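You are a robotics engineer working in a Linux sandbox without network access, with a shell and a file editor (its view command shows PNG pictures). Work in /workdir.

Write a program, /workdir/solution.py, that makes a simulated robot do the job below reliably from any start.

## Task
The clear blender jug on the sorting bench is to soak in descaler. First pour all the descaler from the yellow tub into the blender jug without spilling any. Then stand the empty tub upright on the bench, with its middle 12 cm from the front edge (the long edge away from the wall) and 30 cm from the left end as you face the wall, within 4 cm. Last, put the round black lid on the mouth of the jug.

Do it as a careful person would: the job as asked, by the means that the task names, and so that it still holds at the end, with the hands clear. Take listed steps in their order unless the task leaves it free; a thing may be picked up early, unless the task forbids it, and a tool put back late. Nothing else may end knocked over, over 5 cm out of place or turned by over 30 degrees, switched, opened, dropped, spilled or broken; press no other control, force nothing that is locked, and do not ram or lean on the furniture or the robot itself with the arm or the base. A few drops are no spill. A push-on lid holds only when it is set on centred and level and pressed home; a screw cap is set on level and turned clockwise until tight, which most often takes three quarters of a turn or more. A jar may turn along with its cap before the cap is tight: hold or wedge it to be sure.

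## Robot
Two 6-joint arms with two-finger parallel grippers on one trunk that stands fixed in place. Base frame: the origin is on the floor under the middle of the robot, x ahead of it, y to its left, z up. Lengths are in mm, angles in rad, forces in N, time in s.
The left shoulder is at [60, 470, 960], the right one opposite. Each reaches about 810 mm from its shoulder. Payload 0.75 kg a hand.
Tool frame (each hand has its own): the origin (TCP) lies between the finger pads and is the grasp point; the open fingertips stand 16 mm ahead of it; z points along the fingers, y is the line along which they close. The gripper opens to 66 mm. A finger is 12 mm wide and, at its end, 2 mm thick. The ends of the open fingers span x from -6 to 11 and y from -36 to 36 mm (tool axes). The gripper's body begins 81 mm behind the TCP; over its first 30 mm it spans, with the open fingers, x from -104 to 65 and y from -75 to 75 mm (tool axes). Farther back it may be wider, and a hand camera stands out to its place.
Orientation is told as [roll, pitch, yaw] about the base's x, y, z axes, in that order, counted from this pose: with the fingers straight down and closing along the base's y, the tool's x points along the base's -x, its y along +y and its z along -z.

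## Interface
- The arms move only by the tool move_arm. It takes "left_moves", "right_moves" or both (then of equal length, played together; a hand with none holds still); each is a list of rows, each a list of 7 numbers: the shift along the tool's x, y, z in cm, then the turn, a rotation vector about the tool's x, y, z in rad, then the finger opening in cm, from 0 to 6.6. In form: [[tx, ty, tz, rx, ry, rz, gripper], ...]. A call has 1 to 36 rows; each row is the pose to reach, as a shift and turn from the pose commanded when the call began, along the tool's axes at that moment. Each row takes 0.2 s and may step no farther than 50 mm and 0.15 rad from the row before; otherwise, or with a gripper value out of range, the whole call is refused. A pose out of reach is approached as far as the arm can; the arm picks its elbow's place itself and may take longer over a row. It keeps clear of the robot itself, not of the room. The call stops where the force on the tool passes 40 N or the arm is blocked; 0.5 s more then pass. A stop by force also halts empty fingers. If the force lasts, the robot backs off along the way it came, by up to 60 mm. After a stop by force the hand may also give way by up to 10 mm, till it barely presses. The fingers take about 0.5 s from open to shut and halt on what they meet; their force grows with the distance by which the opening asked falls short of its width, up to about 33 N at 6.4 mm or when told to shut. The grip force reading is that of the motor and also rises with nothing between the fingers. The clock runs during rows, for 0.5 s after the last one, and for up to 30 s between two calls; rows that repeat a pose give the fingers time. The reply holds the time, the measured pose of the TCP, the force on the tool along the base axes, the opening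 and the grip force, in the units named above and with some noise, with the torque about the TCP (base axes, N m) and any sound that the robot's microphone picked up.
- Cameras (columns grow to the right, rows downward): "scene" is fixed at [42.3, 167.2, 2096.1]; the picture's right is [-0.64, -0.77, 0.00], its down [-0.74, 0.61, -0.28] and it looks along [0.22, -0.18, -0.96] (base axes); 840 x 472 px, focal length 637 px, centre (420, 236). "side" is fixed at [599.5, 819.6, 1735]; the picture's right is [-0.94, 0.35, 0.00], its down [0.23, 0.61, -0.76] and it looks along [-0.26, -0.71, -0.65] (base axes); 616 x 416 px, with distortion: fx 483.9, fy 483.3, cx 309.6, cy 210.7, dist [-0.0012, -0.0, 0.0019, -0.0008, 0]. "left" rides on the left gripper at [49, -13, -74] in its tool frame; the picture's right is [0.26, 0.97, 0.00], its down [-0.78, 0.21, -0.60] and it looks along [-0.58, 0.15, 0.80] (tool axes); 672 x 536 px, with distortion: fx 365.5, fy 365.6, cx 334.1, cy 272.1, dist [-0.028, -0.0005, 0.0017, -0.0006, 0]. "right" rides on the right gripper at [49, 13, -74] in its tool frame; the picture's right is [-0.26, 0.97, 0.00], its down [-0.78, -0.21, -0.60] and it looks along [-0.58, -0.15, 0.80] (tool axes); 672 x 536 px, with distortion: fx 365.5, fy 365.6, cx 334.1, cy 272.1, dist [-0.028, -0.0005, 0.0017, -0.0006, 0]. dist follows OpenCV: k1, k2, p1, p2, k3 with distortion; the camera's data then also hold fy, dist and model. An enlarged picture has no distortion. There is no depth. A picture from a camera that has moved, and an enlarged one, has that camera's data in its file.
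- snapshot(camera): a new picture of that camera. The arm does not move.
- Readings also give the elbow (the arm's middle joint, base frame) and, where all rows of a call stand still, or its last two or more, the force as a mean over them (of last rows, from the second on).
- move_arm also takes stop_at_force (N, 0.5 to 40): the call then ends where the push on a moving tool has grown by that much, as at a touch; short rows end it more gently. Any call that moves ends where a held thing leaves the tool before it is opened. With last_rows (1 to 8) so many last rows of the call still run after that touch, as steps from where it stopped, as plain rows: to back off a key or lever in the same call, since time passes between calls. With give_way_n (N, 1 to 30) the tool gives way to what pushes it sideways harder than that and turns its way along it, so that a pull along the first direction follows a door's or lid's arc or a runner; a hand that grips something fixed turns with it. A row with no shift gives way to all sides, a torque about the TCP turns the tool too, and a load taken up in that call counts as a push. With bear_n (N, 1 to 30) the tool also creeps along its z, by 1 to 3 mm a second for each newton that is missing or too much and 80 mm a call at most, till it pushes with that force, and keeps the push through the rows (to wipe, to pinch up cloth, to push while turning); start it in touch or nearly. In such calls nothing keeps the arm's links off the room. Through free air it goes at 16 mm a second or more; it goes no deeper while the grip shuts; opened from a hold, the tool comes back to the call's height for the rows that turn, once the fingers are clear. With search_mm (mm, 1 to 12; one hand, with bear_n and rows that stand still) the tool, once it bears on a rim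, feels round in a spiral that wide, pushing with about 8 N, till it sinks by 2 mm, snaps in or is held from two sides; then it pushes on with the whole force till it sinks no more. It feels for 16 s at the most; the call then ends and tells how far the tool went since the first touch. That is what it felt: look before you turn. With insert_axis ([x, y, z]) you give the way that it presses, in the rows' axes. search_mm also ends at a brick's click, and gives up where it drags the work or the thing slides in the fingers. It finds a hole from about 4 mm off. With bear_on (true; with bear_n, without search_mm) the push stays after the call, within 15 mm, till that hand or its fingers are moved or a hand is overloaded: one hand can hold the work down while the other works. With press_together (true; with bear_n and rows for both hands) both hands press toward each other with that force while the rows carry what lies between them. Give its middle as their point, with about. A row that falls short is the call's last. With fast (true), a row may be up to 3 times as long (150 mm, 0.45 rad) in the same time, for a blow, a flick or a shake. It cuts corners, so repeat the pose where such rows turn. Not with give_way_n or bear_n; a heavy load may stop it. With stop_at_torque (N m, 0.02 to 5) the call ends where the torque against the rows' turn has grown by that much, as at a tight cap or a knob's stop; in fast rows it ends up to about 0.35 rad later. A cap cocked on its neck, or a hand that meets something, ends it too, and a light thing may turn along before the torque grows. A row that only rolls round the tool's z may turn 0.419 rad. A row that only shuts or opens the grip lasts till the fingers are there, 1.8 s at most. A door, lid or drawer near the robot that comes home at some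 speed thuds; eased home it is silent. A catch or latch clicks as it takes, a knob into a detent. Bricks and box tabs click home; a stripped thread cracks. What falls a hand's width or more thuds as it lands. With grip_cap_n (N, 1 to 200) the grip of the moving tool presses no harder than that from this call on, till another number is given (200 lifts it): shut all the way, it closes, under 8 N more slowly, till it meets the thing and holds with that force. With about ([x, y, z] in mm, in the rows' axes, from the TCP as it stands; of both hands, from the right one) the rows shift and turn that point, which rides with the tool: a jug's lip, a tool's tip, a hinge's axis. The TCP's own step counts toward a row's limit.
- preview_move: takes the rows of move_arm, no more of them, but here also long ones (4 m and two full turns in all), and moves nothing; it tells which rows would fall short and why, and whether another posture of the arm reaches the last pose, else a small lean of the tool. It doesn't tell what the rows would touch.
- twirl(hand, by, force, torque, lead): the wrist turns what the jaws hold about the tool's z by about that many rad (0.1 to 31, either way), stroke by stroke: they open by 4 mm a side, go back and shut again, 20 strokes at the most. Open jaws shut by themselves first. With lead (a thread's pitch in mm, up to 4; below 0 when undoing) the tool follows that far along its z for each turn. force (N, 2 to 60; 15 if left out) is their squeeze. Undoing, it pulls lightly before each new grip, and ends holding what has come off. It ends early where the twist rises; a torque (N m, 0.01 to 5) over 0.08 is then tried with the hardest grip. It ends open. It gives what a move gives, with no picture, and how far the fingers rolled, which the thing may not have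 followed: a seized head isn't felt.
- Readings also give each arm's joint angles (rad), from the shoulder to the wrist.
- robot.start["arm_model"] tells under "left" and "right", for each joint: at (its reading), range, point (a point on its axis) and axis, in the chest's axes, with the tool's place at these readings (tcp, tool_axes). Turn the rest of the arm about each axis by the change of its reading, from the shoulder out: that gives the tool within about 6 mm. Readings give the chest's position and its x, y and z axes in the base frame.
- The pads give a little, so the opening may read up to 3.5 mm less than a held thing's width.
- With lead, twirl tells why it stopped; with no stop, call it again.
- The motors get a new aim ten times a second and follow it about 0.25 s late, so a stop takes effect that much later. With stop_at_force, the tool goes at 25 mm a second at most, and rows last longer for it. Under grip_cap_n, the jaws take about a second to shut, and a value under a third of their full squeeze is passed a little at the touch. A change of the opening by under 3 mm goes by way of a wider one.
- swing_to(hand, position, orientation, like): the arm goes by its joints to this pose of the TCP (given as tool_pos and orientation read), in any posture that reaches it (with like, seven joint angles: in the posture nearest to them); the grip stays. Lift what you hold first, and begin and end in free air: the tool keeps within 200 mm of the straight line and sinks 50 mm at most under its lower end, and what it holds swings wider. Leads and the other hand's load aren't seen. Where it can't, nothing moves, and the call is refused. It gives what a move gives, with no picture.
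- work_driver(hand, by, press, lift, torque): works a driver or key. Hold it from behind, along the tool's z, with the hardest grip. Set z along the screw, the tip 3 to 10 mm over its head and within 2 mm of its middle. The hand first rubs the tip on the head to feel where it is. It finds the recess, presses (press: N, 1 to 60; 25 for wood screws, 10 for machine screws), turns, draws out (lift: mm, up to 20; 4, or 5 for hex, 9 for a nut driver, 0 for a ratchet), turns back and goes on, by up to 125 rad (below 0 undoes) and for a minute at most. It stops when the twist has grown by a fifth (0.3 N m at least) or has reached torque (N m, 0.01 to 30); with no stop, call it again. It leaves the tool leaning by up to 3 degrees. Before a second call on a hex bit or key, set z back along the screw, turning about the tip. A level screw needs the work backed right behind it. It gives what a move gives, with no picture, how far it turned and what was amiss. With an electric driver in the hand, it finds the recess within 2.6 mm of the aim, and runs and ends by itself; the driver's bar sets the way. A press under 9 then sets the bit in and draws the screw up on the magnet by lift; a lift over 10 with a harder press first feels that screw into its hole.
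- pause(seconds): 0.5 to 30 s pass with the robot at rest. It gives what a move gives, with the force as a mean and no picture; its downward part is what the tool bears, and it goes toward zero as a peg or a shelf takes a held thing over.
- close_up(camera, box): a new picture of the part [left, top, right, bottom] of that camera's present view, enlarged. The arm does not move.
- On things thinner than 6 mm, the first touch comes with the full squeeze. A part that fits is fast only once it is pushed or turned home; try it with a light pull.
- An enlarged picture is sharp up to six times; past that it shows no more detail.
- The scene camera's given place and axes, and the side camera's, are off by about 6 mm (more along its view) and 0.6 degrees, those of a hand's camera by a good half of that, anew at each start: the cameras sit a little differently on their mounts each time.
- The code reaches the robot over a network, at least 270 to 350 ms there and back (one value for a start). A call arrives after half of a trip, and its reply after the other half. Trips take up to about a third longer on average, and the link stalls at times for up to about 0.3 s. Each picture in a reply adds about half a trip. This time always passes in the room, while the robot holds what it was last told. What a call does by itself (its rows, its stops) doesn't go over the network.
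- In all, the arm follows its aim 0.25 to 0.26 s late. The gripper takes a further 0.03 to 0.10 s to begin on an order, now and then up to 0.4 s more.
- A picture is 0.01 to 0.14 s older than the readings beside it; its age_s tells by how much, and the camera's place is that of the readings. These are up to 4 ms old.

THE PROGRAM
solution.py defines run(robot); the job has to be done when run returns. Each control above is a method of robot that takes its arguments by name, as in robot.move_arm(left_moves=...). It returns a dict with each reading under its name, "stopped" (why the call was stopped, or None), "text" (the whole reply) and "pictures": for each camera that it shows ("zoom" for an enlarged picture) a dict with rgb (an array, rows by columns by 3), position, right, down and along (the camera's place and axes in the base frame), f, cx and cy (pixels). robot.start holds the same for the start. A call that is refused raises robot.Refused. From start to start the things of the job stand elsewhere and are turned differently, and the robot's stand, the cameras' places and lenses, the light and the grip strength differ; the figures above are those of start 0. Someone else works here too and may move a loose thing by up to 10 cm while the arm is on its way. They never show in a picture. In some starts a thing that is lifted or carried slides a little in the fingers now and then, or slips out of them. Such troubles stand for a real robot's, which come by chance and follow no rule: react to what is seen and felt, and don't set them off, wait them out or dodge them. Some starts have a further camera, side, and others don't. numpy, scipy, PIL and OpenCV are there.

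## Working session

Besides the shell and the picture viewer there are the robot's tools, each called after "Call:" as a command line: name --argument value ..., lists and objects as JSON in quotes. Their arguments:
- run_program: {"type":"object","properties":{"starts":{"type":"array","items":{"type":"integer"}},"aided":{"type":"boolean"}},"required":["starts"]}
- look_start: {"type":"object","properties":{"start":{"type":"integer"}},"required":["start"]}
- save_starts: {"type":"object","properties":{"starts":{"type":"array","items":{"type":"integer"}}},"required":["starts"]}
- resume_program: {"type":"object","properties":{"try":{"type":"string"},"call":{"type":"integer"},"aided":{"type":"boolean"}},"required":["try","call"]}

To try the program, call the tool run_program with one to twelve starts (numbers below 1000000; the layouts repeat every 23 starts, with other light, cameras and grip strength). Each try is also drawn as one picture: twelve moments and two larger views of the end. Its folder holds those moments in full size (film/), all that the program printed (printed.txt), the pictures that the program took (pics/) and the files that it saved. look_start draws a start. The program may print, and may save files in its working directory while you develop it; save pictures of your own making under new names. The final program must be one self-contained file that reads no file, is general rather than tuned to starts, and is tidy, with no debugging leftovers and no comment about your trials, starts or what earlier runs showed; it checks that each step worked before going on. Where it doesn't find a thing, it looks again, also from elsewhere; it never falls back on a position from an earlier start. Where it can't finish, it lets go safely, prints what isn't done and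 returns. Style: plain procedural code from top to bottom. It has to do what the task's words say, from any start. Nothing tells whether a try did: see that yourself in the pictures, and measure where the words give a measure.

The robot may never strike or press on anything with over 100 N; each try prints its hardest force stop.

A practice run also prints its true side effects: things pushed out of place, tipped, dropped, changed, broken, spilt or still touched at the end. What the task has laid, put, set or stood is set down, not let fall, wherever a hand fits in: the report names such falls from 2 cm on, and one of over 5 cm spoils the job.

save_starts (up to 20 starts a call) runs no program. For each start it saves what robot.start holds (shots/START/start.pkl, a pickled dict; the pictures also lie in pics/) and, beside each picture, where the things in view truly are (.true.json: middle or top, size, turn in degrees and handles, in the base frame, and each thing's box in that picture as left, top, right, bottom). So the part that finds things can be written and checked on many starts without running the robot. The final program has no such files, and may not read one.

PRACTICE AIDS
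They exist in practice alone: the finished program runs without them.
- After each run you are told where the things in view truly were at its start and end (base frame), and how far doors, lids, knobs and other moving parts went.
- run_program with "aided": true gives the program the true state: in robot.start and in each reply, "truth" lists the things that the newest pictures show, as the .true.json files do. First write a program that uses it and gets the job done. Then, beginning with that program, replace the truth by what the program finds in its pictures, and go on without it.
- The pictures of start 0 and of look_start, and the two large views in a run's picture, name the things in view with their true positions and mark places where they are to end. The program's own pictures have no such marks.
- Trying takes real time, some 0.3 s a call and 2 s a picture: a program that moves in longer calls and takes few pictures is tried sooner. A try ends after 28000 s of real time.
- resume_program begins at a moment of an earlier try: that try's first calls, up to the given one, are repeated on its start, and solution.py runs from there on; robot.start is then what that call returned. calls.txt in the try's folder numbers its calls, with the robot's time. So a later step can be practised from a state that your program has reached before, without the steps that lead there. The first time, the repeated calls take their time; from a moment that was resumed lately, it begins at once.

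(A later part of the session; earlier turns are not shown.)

```bash
cd /workdir && cat src/b_see.py
```

```text
# ---------------------------------------------------------------- pictures

def project(pic, points):
    d = points - np.array(pic['position'])
    depth = np.maximum(d @ pic['along'], 1e-3)
    x, y = d @ pic['right'] / depth, d @ pic['down'] / depth
    if pic.get('dist') is not None:
        k1, k2, p1, p2, k3 = pic['dist']
        r2 = np.minimum(x * x + y * y, 4)
        gain = 1 + k1 * r2 + k2 * r2 ** 2 + k3 * r2 ** 3
        x, y = x * gain + 2 * p1 * x * y + p2 * (r2 + 2 * x * x), y * gain + p1 * (r2 + 2 * y * y) + 2 * p2 * x * y
    return np.stack([pic['cx'] + pic['f'] * x, pic['cy'] + pic.get('fy', pic['f']) * y], -1)


def sample(image, uv):
    """The image's values at the pixel places uv; not a number outside it."""
    if image.ndim == 3:
        return np.stack([sample(image[..., k], uv) for k in range(image.shape[2])], -1)
    return ndimage.map_coordinates(image, [uv[..., 1] - .5, uv[..., 0] - .5], order=1, cval=np.nan)


def smooth(pic, sigma=.7):
    return cv2.GaussianBlur(pic['rgb'].astype(np.float32), (0, 0), sigma)


def yellowness(rgb):
    low, high = np.minimum(rgb[..., 0], rgb[..., 1]), np.maximum(rgb[..., 0], rgb[..., 1])
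    return (2 * low - high - rgb[..., 2]) / (low + 12)


def tones(rgb):
    """Log brightness, redness and lack of blue: the last two hardly change with light and shade."""
    log = np.log(rgb + 5)
    return np.stack([log.mean(-1), log[..., 0] - log[..., 1], log[..., 1] - log[..., 2]], -1)


def hidden(pic, points, balls):
    """Which points lie behind one of the balls (centres, radii)."""
    ray, to_ball = points - np.array(pic['position']), balls[0] - np.array(pic['position'])
    along, square = unit(ray) @ to_ball.T, (to_ball ** 2).sum(1)
    ahead = (along > 0) & (along < np.linalg.norm(ray, axis=-1)[..., None]) & (square > balls[1] ** 2)
    return (ahead & (square - along ** 2 < balls[1] ** 2)).any(-1)


def silhouette(pic, pose, boxes, shape, to_pixels):
    """A mask of the boxes as they fall on the bench's plane, seen from the camera."""
    eye, mask = np.array(pic['position']), np.zeros(shape, np.uint8)
    for box in boxes:
        ray = place(pose, box_corners(*box)) - eye
        corners = to_pixels(eye + ray * (BENCH_Z - eye[2]) / ray[:, 2:])
        cv2.fillConvexPoly(mask, cv2.convexHull(np.round(corners).astype(np.int32)), 1)
    return mask > 0


# ---------------------------------------------------------------- fitting a thing's outline to a picture

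def prism_outline(eye, edge, bottom, top, rounding=0.):
    """Outline points of an upright prism seen from eye, with the direction that leads out of the outline."""
    points, out = edge
    facing = np.sum((eye - points) * out, 1) > 0
    upper, lower = facing != (eye[2] > top), facing != (eye[2] < bottom)
    X = [points[upper] + top * UP, points[lower] + bottom * UP]
    along = [np.cross(UP, out[upper]), np.cross(UP, out[lower])]
    away = [out[upper] + UP, out[lower] - UP]
    heights = np.arange(bottom + 2, top - 1, 2.5)[:, None]
    for i in np.nonzero(facing != np.roll(facing, 1))[0]:
        X.append((points[i] + points[i - 1]) / 2 + heights * UP)
        along.append(UP + 0 * heights)
        away.append(out[i] + 0 * heights)
    X, along, away = np.concatenate(X), np.concatenate(along), np.concatenate(away)
    normal = unit(np.cross(along, X - eye))
    normal *= np.sign(np.sum(normal * away, 1))[:, None]
    return X + rounding * normal, normal


def tub_outline(eye):
    """The outside of the tub and, from above, the inner edge of its near walls."""
    X, normal = prism_outline(eye, ring(*TUB_HALF, TUB_CORNER), 0, TUB_HEIGHT)
    points, out = ring(*(TUB_HALF - TUB_WALL), TUB_CORNER - TUB_WALL)
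    points = points + TUB_HEIGHT * UP
    near = (np.sum((eye - points) * out, 1) > 0) & (eye[2] > TUB_HEIGHT)
    return np.r_[X, points[near]], np.r_[normal, unit(np.cross(points - eye, np.cross(UP, out)))[near]]


def lid_outline(eye):
    """The rounded edges of the lid's flange and of its knob."""
    flange = prism_outline(eye, ring(*[LID_RADIUS - 4] * 3), 16, 19.5, 4)
    knob = prism_outline(eye, ring(*[KNOB_RADIUS - 4] * 3), 32.5, LID_HEIGHT - 4, 4)
    return np.r_[flange[0], knob[0]], np.r_[flange[1], knob[1]]


def rim_outline(eye):
    """The part of the jug's rim that is not seen against the jug's own wall."""
    points, out = ring(*[JUG_RADIUS] * 3)
    points = points + JUG_HEIGHT * UP
    clear = np.sum(unit(eye - points) * out, 1) < .05
    return points[clear], out[clear]


def cone_outline(eye):
    points, out = ring(*[JUG_CONE[0]] * 3)
    return points + JUG_CONE[1] * UP, out


def yellow_step(inside, outside):
    """How much a change of colour looks like the edge of the tub."""
    drop = yellowness(inside) - yellowness(outside)
    return np.where(yellowness(inside) > .3, np.minimum(drop, .6), 0) * 4


def dark_step(inside, outside):
    """How much a change of colour looks like the edge of a black thing."""
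    change = tones(outside) - tones(inside)
    light = np.maximum(change[..., 0], -.5 * change[..., 0])
    return (1.5 * light + 3 * np.hypot(change[..., 1], change[..., 2])) * (yellowness(inside) < .3)


def glass_step(inside, outside):
    """How much a change of colour looks like the edge of greyish glass."""
    change = tones(outside) - tones(inside)
    return 12 * (change[..., 1] + change[..., 2])


def steel_step(inside, outside):
    return 2 * (tones(inside) - tones(outside))[..., 0]


def outline_in_view(pic, pose, outline, balls):
    """The outline's points that the picture can show: in the thing's frame, in pixels, and their normals there."""
    X, normal = outline(pose[1].T @ (pic['position'] - pose[0]))
    uv = project(pic, place(pose, X))
    across = project(pic, place(pose, X + .1 * normal)) - uv
    size = np.array(pic['rgb'].shape[1::-1])
    shown = (uv > 6).all(1) & (uv < size - 6).all(1) & ~hidden(pic, place(pose, X), balls)
    return X[shown], uv[shown], unit(across[shown])


def moved(pose, pivot, change):
    """The pose shifted by change[:3] and turned by change[3:] about its point pivot."""
    R = rotation(change[..., 3:]) @ pose[1]
    return pose[0] + change[..., :3] + pose[1] @ pivot - R @ pivot, R


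def fit(pic, pose, outline, step, balls, shift, lean):
    """Fit an outline to the picture's edges, near a pose that is known to about shift (mm) and lean (rad).

    Returns the pose and the share of the visible outline that lies on an edge of the right kind.
    """
    spread = np.r_[np.broadcast_to(shift, 3), np.broadcast_to(lean, 3)].astype(float)
    X, uv, across = outline_in_view(pic, pose, outline, balls)
    if len(X) < 15:
        return pose, 0.
    pivot = X.mean(0)
    pixel = np.linalg.norm(place(pose, X) - pic['position'], axis=1).mean() / pic['f']
    rgb, rng = smooth(pic), np.random.default_rng(0)

    # A random search, narrowing round the best tries, brings the outline close to the edges.
    change, scatter = np.zeros(6), np.diag(spread ** 2)
    for gap in np.maximum(spread[:2].max() * np.array([.4, .3, .2, .12, .08]) / pixel, 2):
        X, uv, across = outline_in_view(pic, moved(pose, pivot, change), outline, balls)
        if len(X) < 15:
            return pose, 0.
        X, across = X[::1 + len(X) // 80], across[::1 + len(X) // 80]
        tries = rng.multivariate_normal(change, scatter, 1000)
        uv = project(pic, place(moved(pose, pivot, tries), X))
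        blurred = smooth(pic, gap / 2)
        score = np.tanh(np.nan_to_num(step(sample(blurred, uv - gap * across), sample(blurred, uv + gap * across))))
        best = tries[np.argsort(.003 * ((tries / spread) ** 2).sum(1) - score.mean(1))[:25]]
        change, scatter = best[:8].mean(0), np.cov(best.T) + np.diag((.04 * spread) ** 2)

    # Least squares on the nearest edges then settles it.
    for window in (max(3 / pixel, 3), max(1.5 / pixel, 3), 3):
        X, uv, across = outline_in_view(pic, moved(pose, pivot, change), outline, balls)
        if len(X) < 15:
            return pose, 0.
        offsets = np.arange(-window - 2, window + 2.1, .25)
        colours = sample(rgb, uv[:, None] + offsets[:, None] * across[:, None])
        strength = np.nan_to_num(step(colours[:, :-16], colours[:, 16:]))
        slope = np.nan_to_num(np.linalg.norm(colours[:, 4:-12] - colours[:, 12:-4], axis=-1))
        edge = (np.maximum(strength, 0) * slope).argmax(1)
        found = strength[np.arange(len(X)), edge] > .3
        target = uv + offsets[8 + edge][:, None] * across
        width = max(1.5, window / 2, .5 / pixel)
        for _ in range(4):
            nudged = moved(pose, pivot, change + np.r_[np.zeros((1, 6)), 1e-4 * np.eye(6)])
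            miss = np.sum((project(pic, place(nudged, X)) - target) * across, -1)
            jacobian = (miss[1:] - miss[0]) / 1e-4
            weighted = jacobian * found / (1 + (miss[0] / width) ** 2) ** 2 / (2 * width) ** 2
            change = change - np.linalg.solve(weighted @ jacobian.T + np.diag(spread ** -2),
                                              weighted @ miss[0] + change / spread ** 2)
    return moved(pose, pivot, change), float(np.mean(found & (np.abs(miss[0]) < max(2, 1 / pixel))))


# ---------------------------------------------------------------- finding things in the scene camera's picture

def plan_view(pic, frame, half, cell):
    """The picture laid on a level plane: its colours, and where each cell lies. Rows run along the frame's x."""
    x, y = np.meshgrid(np.arange(-half[0], half[0] + 1, cell), np.arange(-half[1], half[1] + 1, cell), indexing='ij')
    points = frame[0] + np.stack([x, y, 0 * x], -1) @ frame[1].T
    return sample(smooth(pic), project(pic, points)), points


def disc_mean(values, inner, outer, cell):
    """The mean of the known values in a ring round each cell; not a number where few are known."""
    r = np.hypot(*np.mgrid[-outer:outer + 1:cell, -outer:outer + 1:cell])
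    kernel = ((r >= inner) & (r <= outer)).astype(np.float64)
    total, count = (cv2.filter2D(v, -1, kernel / kernel.sum(), borderType=cv2.BORDER_CONSTANT)
                    for v in (np.nan_to_num(values).astype(np.float64), np.isfinite(values).astype(np.float64)))
    return np.where(count > .3, total / np.maximum(count, .3), np.nan)


def best_cell(score, least):
    score = np.nan_to_num(score, nan=-np.inf)
    return np.unravel_index(score.argmax(), score.shape) if score.max() > least else None


def find_tub(pic):
    """The upright tub's rough pose: the yellow patch that best matches its outline."""
    frame, half, cell = on_bench((550, 0)), (450, 700), 4
    rgb, points = plan_view(pic, frame, half, cell)
    yellow = np.nan_to_num(yellowness(rgb))
    labels, count = ndimage.label(cv2.dilate((yellow > max(.25, .55 * np.sort(yellow, None)[-100])).astype(np.uint8), None))
    eye, box = np.array(pic['position']), (np.r_[2 - TUB_HALF, 0], np.r_[TUB_HALF - 2, TUB_HEIGHT])
    best, tub = .6, None
    for label in np.nonzero(np.bincount(labels.ravel())[1:] > 100)[0] + 1:
        patch = np.zeros(labels.shape, np.uint8)
        cv2.fillConvexPoly(patch, cv2.convexHull(np.argwhere(labels == label)[:, ::-1].astype(np.int32)), 1)
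        patch = cv2.erode(patch, None) > 0
        ray = points[patch].mean(0) - eye
        middle = eye + ray * (BENCH_Z + .55 * TUB_HEIGHT - eye[2]) / ray[2]
        for yaw in np.radians(np.arange(0, 180, 4)):
            pose = on_bench(middle, yaw)
            mask = silhouette(pic, pose, [box], patch.shape, lambda p: ((p - points[0, 0]) / cell)[:, 1::-1])
            overlap = (mask & patch).sum() / (mask | patch).sum()
            if overlap > best:
                best, tub = overlap, pose
    return tub


def wood_tone(pic, near):
    """The bench's tones, from the warm-coloured surroundings of a point on it."""
    rgb, points = plan_view(pic, on_bench(near), (170, 170), 4)
    tone = tones(rgb)[(np.linalg.norm(points - near, axis=-1) > 90) & (yellowness(rgb) < .3)]
    warmth = tone[:, 1] + tone[:, 2]
    low, high = np.percentile(warmth, [35, 75])
    return np.median(tone[(warmth >= low) & (warmth <= high)], 0)


def woodness(rgb, wood):
    off = tones(rgb) - wood
    off[..., 0] = np.maximum(off[..., 0] - .15, -.3 * off[..., 0])
    return np.exp(-((off / [.25, .06, .14]) ** 2).sum(-1) / 2)


def wood_edge(rgb, wood):
    """For each row, the share of its cells where the wood of the rows before it ends."""
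    rgb = ndimage.uniform_filter1d(np.nan_to_num(rgb), 15, axis=1)
    tone = tones(rgb)
    change = np.linalg.norm((np.roll(tone, -1, 0) - np.roll(tone, 1, 0)) * [1, 3, 3], axis=-1)
    return (change / (change + .08) * np.roll(woodness(rgb, wood), 3, 0) * np.roll(rgb[..., 0] > 0, -2, 0)).mean(1)


def find_bench(pic, wood):
    """The bench top's pose: the rectangle of its size that holds the most wood, set on its front and side edges."""
    best, bench = .1, None
    for yaw in np.radians(np.arange(-81, 82, 3)):
        frame = on_bench((550, 0), yaw)
        rgb, points = plan_view(pic, frame, BENCH_HALF + 450, 10)
        score = ndimage.uniform_filter(np.nan_to_num(woodness(rgb, wood) - .3), np.round(BENCH_HALF / 5), mode='constant')
        if score.max() > best:
            best, bench = score.max(), (points[best_cell(score, 0)], frame[1])
    if bench is None:
        return None
    best, rough, slack = .4, bench, 90
    bench = None
    for yaw in np.radians(np.arange(-5, 5.1, .5)):
        frame = rough[0], rough[1] @ turn(2, yaw)
        rgb, _ = plan_view(pic, frame, BENCH_HALF + slack, 2)
        lengthwise, crosswise = rgb[:, slack // 2:-slack // 2], rgb[slack // 2:-slack // 2].swapaxes(0, 1)
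        depth = wood_edge(lengthwise[::-1], wood)[::-1][:slack + 1] + .3 * wood_edge(lengthwise, wood)[-slack - 1:]
        width = wood_edge(crosswise[::-1], wood)[::-1][:slack + 1] + wood_edge(crosswise, wood)[-slack - 1:]
        if depth[3:-3].max() + width[3:-3].max() > best:
            best = depth[3:-3].max() + width[3:-3].max()
            bench = compose(frame, (np.r_[depth[3:-3].argmax(), width[3:-3].argmax(), 0] * 2. - (slack - 6) * (1 - UP),
                                    np.eye(3)))
    return bench


def bench_view(pic, bench, height, balls):
    """A plan view over the bench at a height, with what the arms and the breaker board hide marked as unknown."""
    rgb, points = plan_view(pic, shifted(bench, height * UP), BENCH_HALF, 4)
    eye = np.array(pic['position'])
    grow = (BENCH_Z + height - eye[2]) / (BENCH_Z - eye[2])
    board = silhouette(pic, bench, [BOARD_BOX], rgb.shape[:2],
                       lambda p: ((eye + (p - eye) * grow - points[0, 0]) @ bench[1] / 4)[:, 1::-1])
    rgb[board | hidden(pic, points, balls)] = np.nan
    return rgb, points


def find_jug(pic, bench, balls):
    """The jug's rough place: its bright steel cone shows in a dark ring."""
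    rgb, points = bench_view(pic, bench, JUG_CONE[1], balls)
    light = tones(rgb)[..., 0]
    around = disc_mean(light, 34, 48, 4)
    uneven = np.sqrt(np.maximum(disc_mean(light ** 2, 34, 48, 4) - around ** 2, 0))
    cell = best_cell(np.minimum(disc_mean(light, 0, 16, 4), disc_mean(light, 16, 24, 4)) - around - uneven, .25)
    return None if cell is None else on_bench(points[cell])


def handle_yaw(pic, jug):
    """The way the jug's black handle points."""
    yaws, light = np.radians(np.arange(0, 360, 3)), tones(smooth(pic))[..., 0]
    beside = [sample(light, project(pic, place((jug[0], turn(2, yaws + by)), JUG_HANDLE))) for by in (0, -.25, .25)]
    return yaws[np.nan_to_num(np.minimum(beside[1], beside[2]) - beside[0] * 1.3).mean(1).argmax()]


def find_lid(pic, bench, wood, balls, scale=None):
    """The lid's rough place: a dark, colourless disc with wood round it."""
    rgb, points = bench_view(pic, bench, 20, balls)
    off = tones(rgb) - wood
    black = np.clip(-(off[..., 1] + off[..., 2]) / (.5 * wood[1:].sum()), 0, 1) * np.clip(-off[..., 0] / .4, 0, 1)
    inside = np.minimum(disc_mean(black, 0, 40, 4), disc_mean(black, 40, 68, 4))
    cell = best_cell(inside - disc_mean(black, 80, 100, 4), .35)
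    return None if cell is None else on_bench(points[cell])


def find_scale(pic, bench, wood, balls, things):
    """The scale's pose: its outline covers the part of the bench where neither wood nor another thing shows."""
    rgb, points = bench_view(pic, bench, 0, balls)
    value = np.nan_to_num(.5 - woodness(rgb, wood))
    for thing in things:
        value[np.linalg.norm(points - thing[0], axis=-1) < 90] = 0
    poses = [compose(bench, (np.array([x, y, 0.]), np.eye(3))) for x in range(-180, 111, 6) for y in range(-300, 301, 6)]
    totals = [value[silhouette(pic, pose, SCALE_BOXES, value.shape,
                               lambda p: ((p - points[0, 0]) @ bench[1] / 4)[:, 1::-1])].sum() for pose in poses]
    return poses[np.argmax(totals)] if max(totals) > 500 else None
```

```bash
cd /workdir && cat src/c_plan.py && cat dev/t4.py dev/build.py dev/dbg.py
```

```text
# ---------------------------------------------------------------- keeping clear of things

def box_gap(points, pose, low, high):
    """How far the points are outside a box that is given in a pose's frame."""
    beyond = np.abs((points - pose[0]) @ pose[1] - np.add(low, high) / 2) - np.subtract(high, low) / 2
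    return np.linalg.norm(np.maximum(beyond, 0), axis=-1) + np.minimum(beyond.max(-1), 0)


def cylinder_gap(points, pose, radius, height):
    d = points - pose[0]
    out, over = np.hypot(d[..., 0], d[..., 1]) - radius, d[..., 2] - height
    return np.hypot(np.maximum(out, 0), np.maximum(over, 0)) + np.minimum(np.maximum(out, over), 0)


def room_gap(points, world, ignore=()):
    """How far the points are from the nearest thing in the room."""
    base, bench = (np.zeros(3), np.eye(3)), world['bench']
    boxes = [('robot', base, (-300, -610, 700), (180, 610, 833)), ('robot', base, (-300, -220, 833), (0, 220, 1700)),
             ('bench', bench, np.r_[-BENCH_HALF, -800], np.r_[BENCH_HALF, 0]),
             ('wall', bench, (BENCH_HALF[0], -600, -800), (BENCH_HALF[0] + 200, 600, 2000)), ('wall', bench, *BOARD_BOX),
             ('jug', world['jug'], (55, -10, 70), (120, 10, 192))]
    boxes += [('scale', world['scale'], *box) for box in SCALE_BOXES]
    boxes += [('tub', world['tub'], np.r_[-TUB_HALF, 0], np.r_[TUB_HALF, TUB_HEIGHT])] if 'tub' in world else []
    cylinders = [('jug', JUG_RADIUS, JUG_HEIGHT), ('lid', LID_RADIUS, LID_HEIGHT - 12), ('lid', KNOB_RADIUS, LID_HEIGHT)]
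    gaps = [box_gap(points, *box) for name, *box in boxes if name not in ignore]
    gaps += [cylinder_gap(points, world[name], *size) for name, *size in cylinders if name in world and name not in ignore]
    return np.min(gaps, 0)


def clearance(hand, q, tool_balls, world, ignore=()):
    """The least gap between an arm at the joint angles q and the room or the other arm."""
    centres, radii = arm_balls(hand, q, tool_balls)
    other, other_radii = world[HANDS[hand == 'left']]
    square = (centres ** 2).sum(-1)[..., None] - 2 * centres @ other.T + (other ** 2).sum(-1)
    to_other = (np.sqrt(np.maximum(square, 0)) - other_radii - 25).min(-1)
    return (np.minimum(room_gap(centres, world, ignore), to_other) - radii).min(-1)


def load_balls(name, hold):
    """Balls that make up the tub or the lid, in the frame of the tool that holds it in the pose hold."""
    if name == 'tub':
        radius = 12
        edge = ring(*(TUB_HALF - 10), 0, 22)[0]
        centres = np.concatenate([edge + z * UP for z in (10, 40, 70)])
    else:
        radius = 13
        centres = ring(*[LID_RADIUS - 12] * 3, 20)[0] + 13 * UP
    return np.c_[place(hold, centres), np.full(len(centres), radius)]


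def ease(hand, poses, tool_balls, world, ignore=()):
    """Joint angles for tool poses, and how comfortable each is: 1 is roomy, under 0 cannot be done."""
    q, slack = solve(hand, poses)
    rating = np.minimum(slack / .3, 1)
    able = rating > 0
    if able.any():
        rating[able] = np.minimum(rating[able], clearance(hand, q[able], tool_balls, world, ignore) / 40)
    return q, rating


# ---------------------------------------------------------------- planning

def leaning_tool(heading, lean, side):
    """A tool that leans from straight down toward a heading; its fingers close across that heading."""
    return turn(2, heading) @ turn(1, np.pi - lean) @ turn(2, np.pi * side)


def backed_off(grip, heights):
    """Tool poses on the way in to a grip, at these heights over it."""
    way = .35 * UP - grip[1][:, 2]
    return grip[0] + np.multiply.outer(heights, way / way[2]), np.broadcast_to(grip[1], np.shape(heights) + (3, 3))


def tub_grips():
    """Tool poses in the tub's frame that pinch one wall while the hand stays clear of the others."""
    grips, body = [], hand_balls('left', 0)[:-8]
    for wall in range(4):
        frame, (out, half) = (np.zeros(3), turn(2, wall * np.pi / 2)), np.roll(TUB_HALF, wall)
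        for lean in np.radians([0, 15, 25, 35, 42, 49, 55, 60]):
            for way in (1, -1) if lean else (1,):
                for side in (0, 1):
                    for ahead in (0, 8, -8, 16, -16, 24):
                        grip = np.array([out - TUB_WALL / 2, way * ahead, TUB_HEIGHT - 15]), leaning_tool(way * np.pi / 2, lean, side)
                        over_side_wall = (half + ahead) * np.cos(lean) - 15 * np.sin(lean)
                        gap = box_gap(place(compose(frame, grip), body[:, :3] * [1, 0, 1]), (np.zeros(3), np.eye(3)),
                                      np.r_[-TUB_HALF, 0], np.r_[TUB_HALF, TUB_HEIGHT]) - body[:, 3]
                        if over_side_wall > 19 and gap.min() > 4:
                            grips.append(compose(frame, grip))
                            break
    return grips


def lid_grips():
    """Tool poses in the lid's frame that pinch the knob with the fingertips just over the flange."""
    grips = []
    for heading in np.radians(np.arange(0, 360, 10)):
        for lean in np.radians(np.arange(15, 61, 5)):
            for side in (0, 1):
                R = leaning_tool(heading, lean, side)
                tip = R @ [2.5, 0, 10]
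                lowest = (R @ [[-6, 11], [0, 0], [16, 16]])[2].min()
                grips.append((np.array([-tip[0], -tip[1], LID_HEIGHT - 10 - lowest]), R))
    return grips


def grip_ease(hand, name, pose, grip, world):
    """How comfortable it is to come in to a grip on a thing that stands in a pose, or to leave it."""
    tool = compose(pose, grip)
    opening = AJAR if name == 'tub' else WIDE
    way_in = backed_off(tool, np.array([0., 40., 80.]))
    poses = np.r_[way_in[0], [tool[0] + 40 * UP]], np.r_[way_in[1], [tool[1]]]
    q, slack = solve(hand, poses)
    if slack.min() < 0 or np.abs(q - q[0]).max() > 1:
        return -1.
    balls = hand_balls(hand, opening)
    return min(slack.min() / .3, clearance(hand, q, balls, world, (name, 'bench')).min() / 40,
               clearance(hand, q[0], balls[:-8], world, (name,)) / 25, 1)


POUR_TILTS = np.radians([15, 30, 45, 60, 75, 90, 104])


def pour_pose(jug, spout, heading, tilt):
    """The tub tilted toward its direction spout, which faces heading, with that whole corner edge over the mouth."""
    degrees = np.degrees(tilt)
    lip = np.r_[np.sign([np.cos(spout), np.sin(spout)]) * (TUB_HALF - 3), TUB_HEIGHT]
    ahead = np.interp(degrees, [0, 30, 45, 60, 75, 90, 105], [-20, 5, 18, 22, 17, 6, 2])
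    over = np.interp(degrees, [0, 30, 45, 60, 75, 90, 105], [104, 89, 75, 58, 41, 25, 22])
    R = turn(2, heading) @ turn(1, tilt) @ turn(2, -spout)
    offset = np.stack(np.broadcast_arrays(ahead * np.cos(heading), ahead * np.sin(heading), JUG_HEIGHT + over), -1)
    return jug[0] + offset - R @ lip, R


def plan_pours(hand, grip, world, least):
    """Ways to pour with a grip, over the corners away from the fingers: (ease, spout, a heading for each tilt)."""
    headings, pours = np.radians(np.arange(0, 360, 10)), []
    held_wall = np.sign(grip[1][:2, 1] @ grip[0][:2]) * grip[1][:2, 1]
    for corner in ((1, 1), (-1, 1), (-1, -1), (1, -1)):
        for angle in np.radians([22, 45, 68]) if np.dot(corner, held_wall) < 0 else ():
            spout = np.arctan2(corner[1] * np.sin(angle), corner[0] * np.cos(angle))
            poses = compose(pour_pose(world['jug'], spout, headings, POUR_TILTS[:, None]), grip)
            if solve(hand, poses)[1].max(1).min() < .3 * least:
                continue
            q, rating = ease(hand, poses, hand_balls(hand, 3), world, ('tub',))
            best, came_from = rating[0], []
            for k in range(1, len(POUR_TILTS)):
                options = np.array([np.where(np.abs(np.roll(q[k - 1], by, 0) - q[k]).max(1) < .7,
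                                             np.minimum(np.roll(best, by), rating[k]) - .02 * abs(by), -1) for by in (-1, 0, 1)])
                best = options.max(0)
                came_from.append(options.argmax(0) - 1)
            path = [best.argmax()]
            for step in came_from[::-1]:
                path.insert(0, path[0] - step[path[0] % len(headings)])
            if best.max() > least:
                pours.append((best.max() - .05 * (abs(angle - np.pi / 4) > .1), spout, np.radians(10. * np.array(path))))
    return sorted(pours, key=lambda pour: -pour[0])


def rests(hand, name, grip, spots, world):
    """Poses to set a held thing down in, on one of the spots (each with a cost), as (ease, pose), the best first."""
    found = []
    body = load_balls(name, (np.zeros(3), np.eye(3)))
    for spot, cost in spots:
        yaws = turn(2, np.radians(np.arange(0, 360, 10)))
        for R in yaws[solve(hand, compose((spot, yaws), grip))[1] > 0]:
            rating = grip_ease(hand, name, (spot, R), grip, world)
            if name == 'tub' or spot[2] < BENCH_Z + 1:
                gap = room_gap(place((spot, R), body[:, :3]), world, (name, 'bench')) - body[:, 3]
                rating = min(rating, gap.min() / 20)
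            if rating > .1:
                found.append((rating - cost, (spot, R)))
    return sorted(found, key=lambda rest: -rest[0])


def route(hand, start, goal, tool_balls, world, ignore=(), hold=None):
    """Tool poses from the joint angles start to goal, clear of the room, or None. A held thing is kept level."""
    ends = clearance(hand, np.array([start, goal]), tool_balls, world, ignore)
    end_slack = solve(hand, forward(hand, np.array([start, goal]))[0])[1]
    rng, t = np.random.default_rng(0), np.linspace(0, 1, 41)[:, None]
    best, best_path = -np.inf, None
    for spread in (.15, .3, .5, .7):
        bends = rng.normal(size=(2, 60, 1, 6)) * spread * [.7, 1, 1, .6, 1, .6]
        bends[:, 0] = 0
        bends[1, :30] = bends[0, :30]
        q = start + t * (goal - start) + 3 * t * (1 - t) * ((1 - t) * bends[0] + t * bends[1])
        p, R = forward(hand, q)[0]
        if hold is not None:
            tilts = tilt_of(R @ hold[1])
            R = levelling(R @ hold[1], np.maximum(tilts[:, :1] * (1 - 2 * t.T), tilts[:, -1:] * (2 * t.T - 1))) @ R
        q, slack = solve(hand, (p, R))
        steps = np.linalg.norm(np.diff(p, axis=1), axis=-1) + 100 * np.abs(np.diff(q, axis=1)).max(-1)
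        gone = np.concatenate([0 * steps[:, :1], np.cumsum(steps, 1)], 1)
        left = gone[:, -1:] - gone
        able = (slack > min(.05, end_slack.min() - .01)).all(1) & (np.abs(np.diff(q, axis=1)).max((1, 2)) < .35)
        if not able.any():
            continue
        wanted = np.minimum(45, np.minimum(ends[0] + .1 * gone, ends[1] + .1 * left))[able]
        short = np.minimum(clearance(hand, q[able], tool_balls, world, ignore) - wanted, 0).min(1)
        merit = np.where(short > -np.minimum(.5 * np.maximum(wanted, 0).min(1) + 2, 15), 20 * short - gone[able, -1], -np.inf)
        if merit.max() > best:
            best, best_path = merit.max(), (p[able][merit.argmax()], R[able][merit.argmax()])
        if best_path is not None and short[merit.argmax()] > -3:
            break
    return best_path


def tub_spots(world, reach=(0, 12, 24)):
    """The tub's spot and places near it, with a cost for being off."""
    offsets = [(r, a) for r in reach for a in np.arange(0, 6.2, np.pi / 4)[:8 if r else 1]]
    return [(place(world['bench'], TUB_SPOT[None] + r * turn(2, a)[:, 0])[0], r / 40) for r, a in offsets]


def carry_route(hand, name, grip, start, goal, world):
    """The route of a held thing from the joint angles start to where it stands in the pose goal."""
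    balls = np.r_[hand_balls(hand, 3 if name == 'tub' else 2 * KNOB_RADIUS), load_balls(name, inverse(grip))]
    q, slack = solve(hand, compose(goal, grip))
    return route(hand, start, q, balls, world, (name,), inverse(grip)) if slack > 0 else None


def plan_tub(world):
    """The hand and grip with which the tub can best be lifted, poured out and set down, or None."""
    options = []
    for hand in HANDS:
        for grip in tub_grips():
            rating = grip_ease(hand, 'tub', world['tub'], grip, world)
            pours = plan_pours(hand, grip, world, .2) if rating > .25 else []
            options += [(min(rating, pour[0]) + .2 * (rating + pour[0]), hand, grip, pour) for pour in pours[:1]]
    for rating, hand, grip, (_, spout, headings) in sorted(options, key=lambda option: -option[0])[:12]:
        lifted = solve(hand, shifted(compose(world['tub'], grip), 40 * UP))[0]
        over_jug = pour_pose(world['jug'], spout, headings[0], POUR_TILTS[0])
        if rests(hand, 'tub', grip, tub_spots(world, (0, 24)), world) and carry_route(hand, 'tub', grip, lifted, over_jug, world):
            return hand, grip, rating, spout, headings
    return None

from dbg import *
import plan,time
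HOME=np.array([0,-.337,1.585,0,1.901,0])
def wd(s):
    W=plan.world(truth(s)); w={k:on_bench(W[k][0],W[k][1]) for k in('bench','scale','tub','jug','lid')}
    if s%23==3: w['scale']=compose(w['bench'],(np.array([-137,-170,0.]),np.eye(3)))
    for h in HANDS: w[h]=arm_balls(h,HOME,hand_balls(h,66))
    return w
if __name__=='__main__':
  print(len(tub_grips()))
  for s in range(23):
    w=wd(s);t=time.time();r=plan_tub(w)
    if r is None: print(s,None,round(time.time()-t,1)); continue
    h,g,rt,sp,hd=r
    print(s,h,g[0],'lean',np.degrees(np.pi-tilt_of(g[1])).round(),'cam up' if g[1][2,0]>0 else 'cam dn',round(rt,2),np.degrees(sp).round(),np.degrees(hd),round(time.time()-t,1))
import glob
open('/workdir/dev/main.py','w').write(''.join(open(f).read() for f in sorted(glob.glob('/workdir/src/*.py'))).rstrip()+'\n')
import sys; sys.path.insert(0,'/workdir/dev')
from main import *
from util import loadpic,truth
from mont import mont
np.set_printoptions(precision=1,suppress=True,linewidth=200)
NOB=(np.zeros((0,3)),np.zeros(0))
def draw(pic,pose,outline,balls,im=None,col=(255,0,0),gain=.7):
    if im is None: im=((pic['rgb']/255.)**gain*255).astype(np.uint8)
    X,uv,a=outline_in_view(pic,pose,outline,balls)
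    for u in uv: cv2.circle(im,(int(u[0]*8-4),int(u[1]*8-4)),8,col,-1,cv2.LINE_AA,3)
    return im
def tool_of(pic,h):
    s=1 if h=='left' else -1
    C=np.array([[.26*s,.97,0],[-.78,.21*s,-.6],[-.58,.15*s,.8]]); u,_,v=np.linalg.svd(C);C=u@v
    R=np.array([pic['right'],pic['down'],pic['along']]).T@C
    return pic['position']-R@[49,-13*s,-74],R
def rv(R): return np.degrees(Rotation.from_matrix(R).as_rotvec())
```

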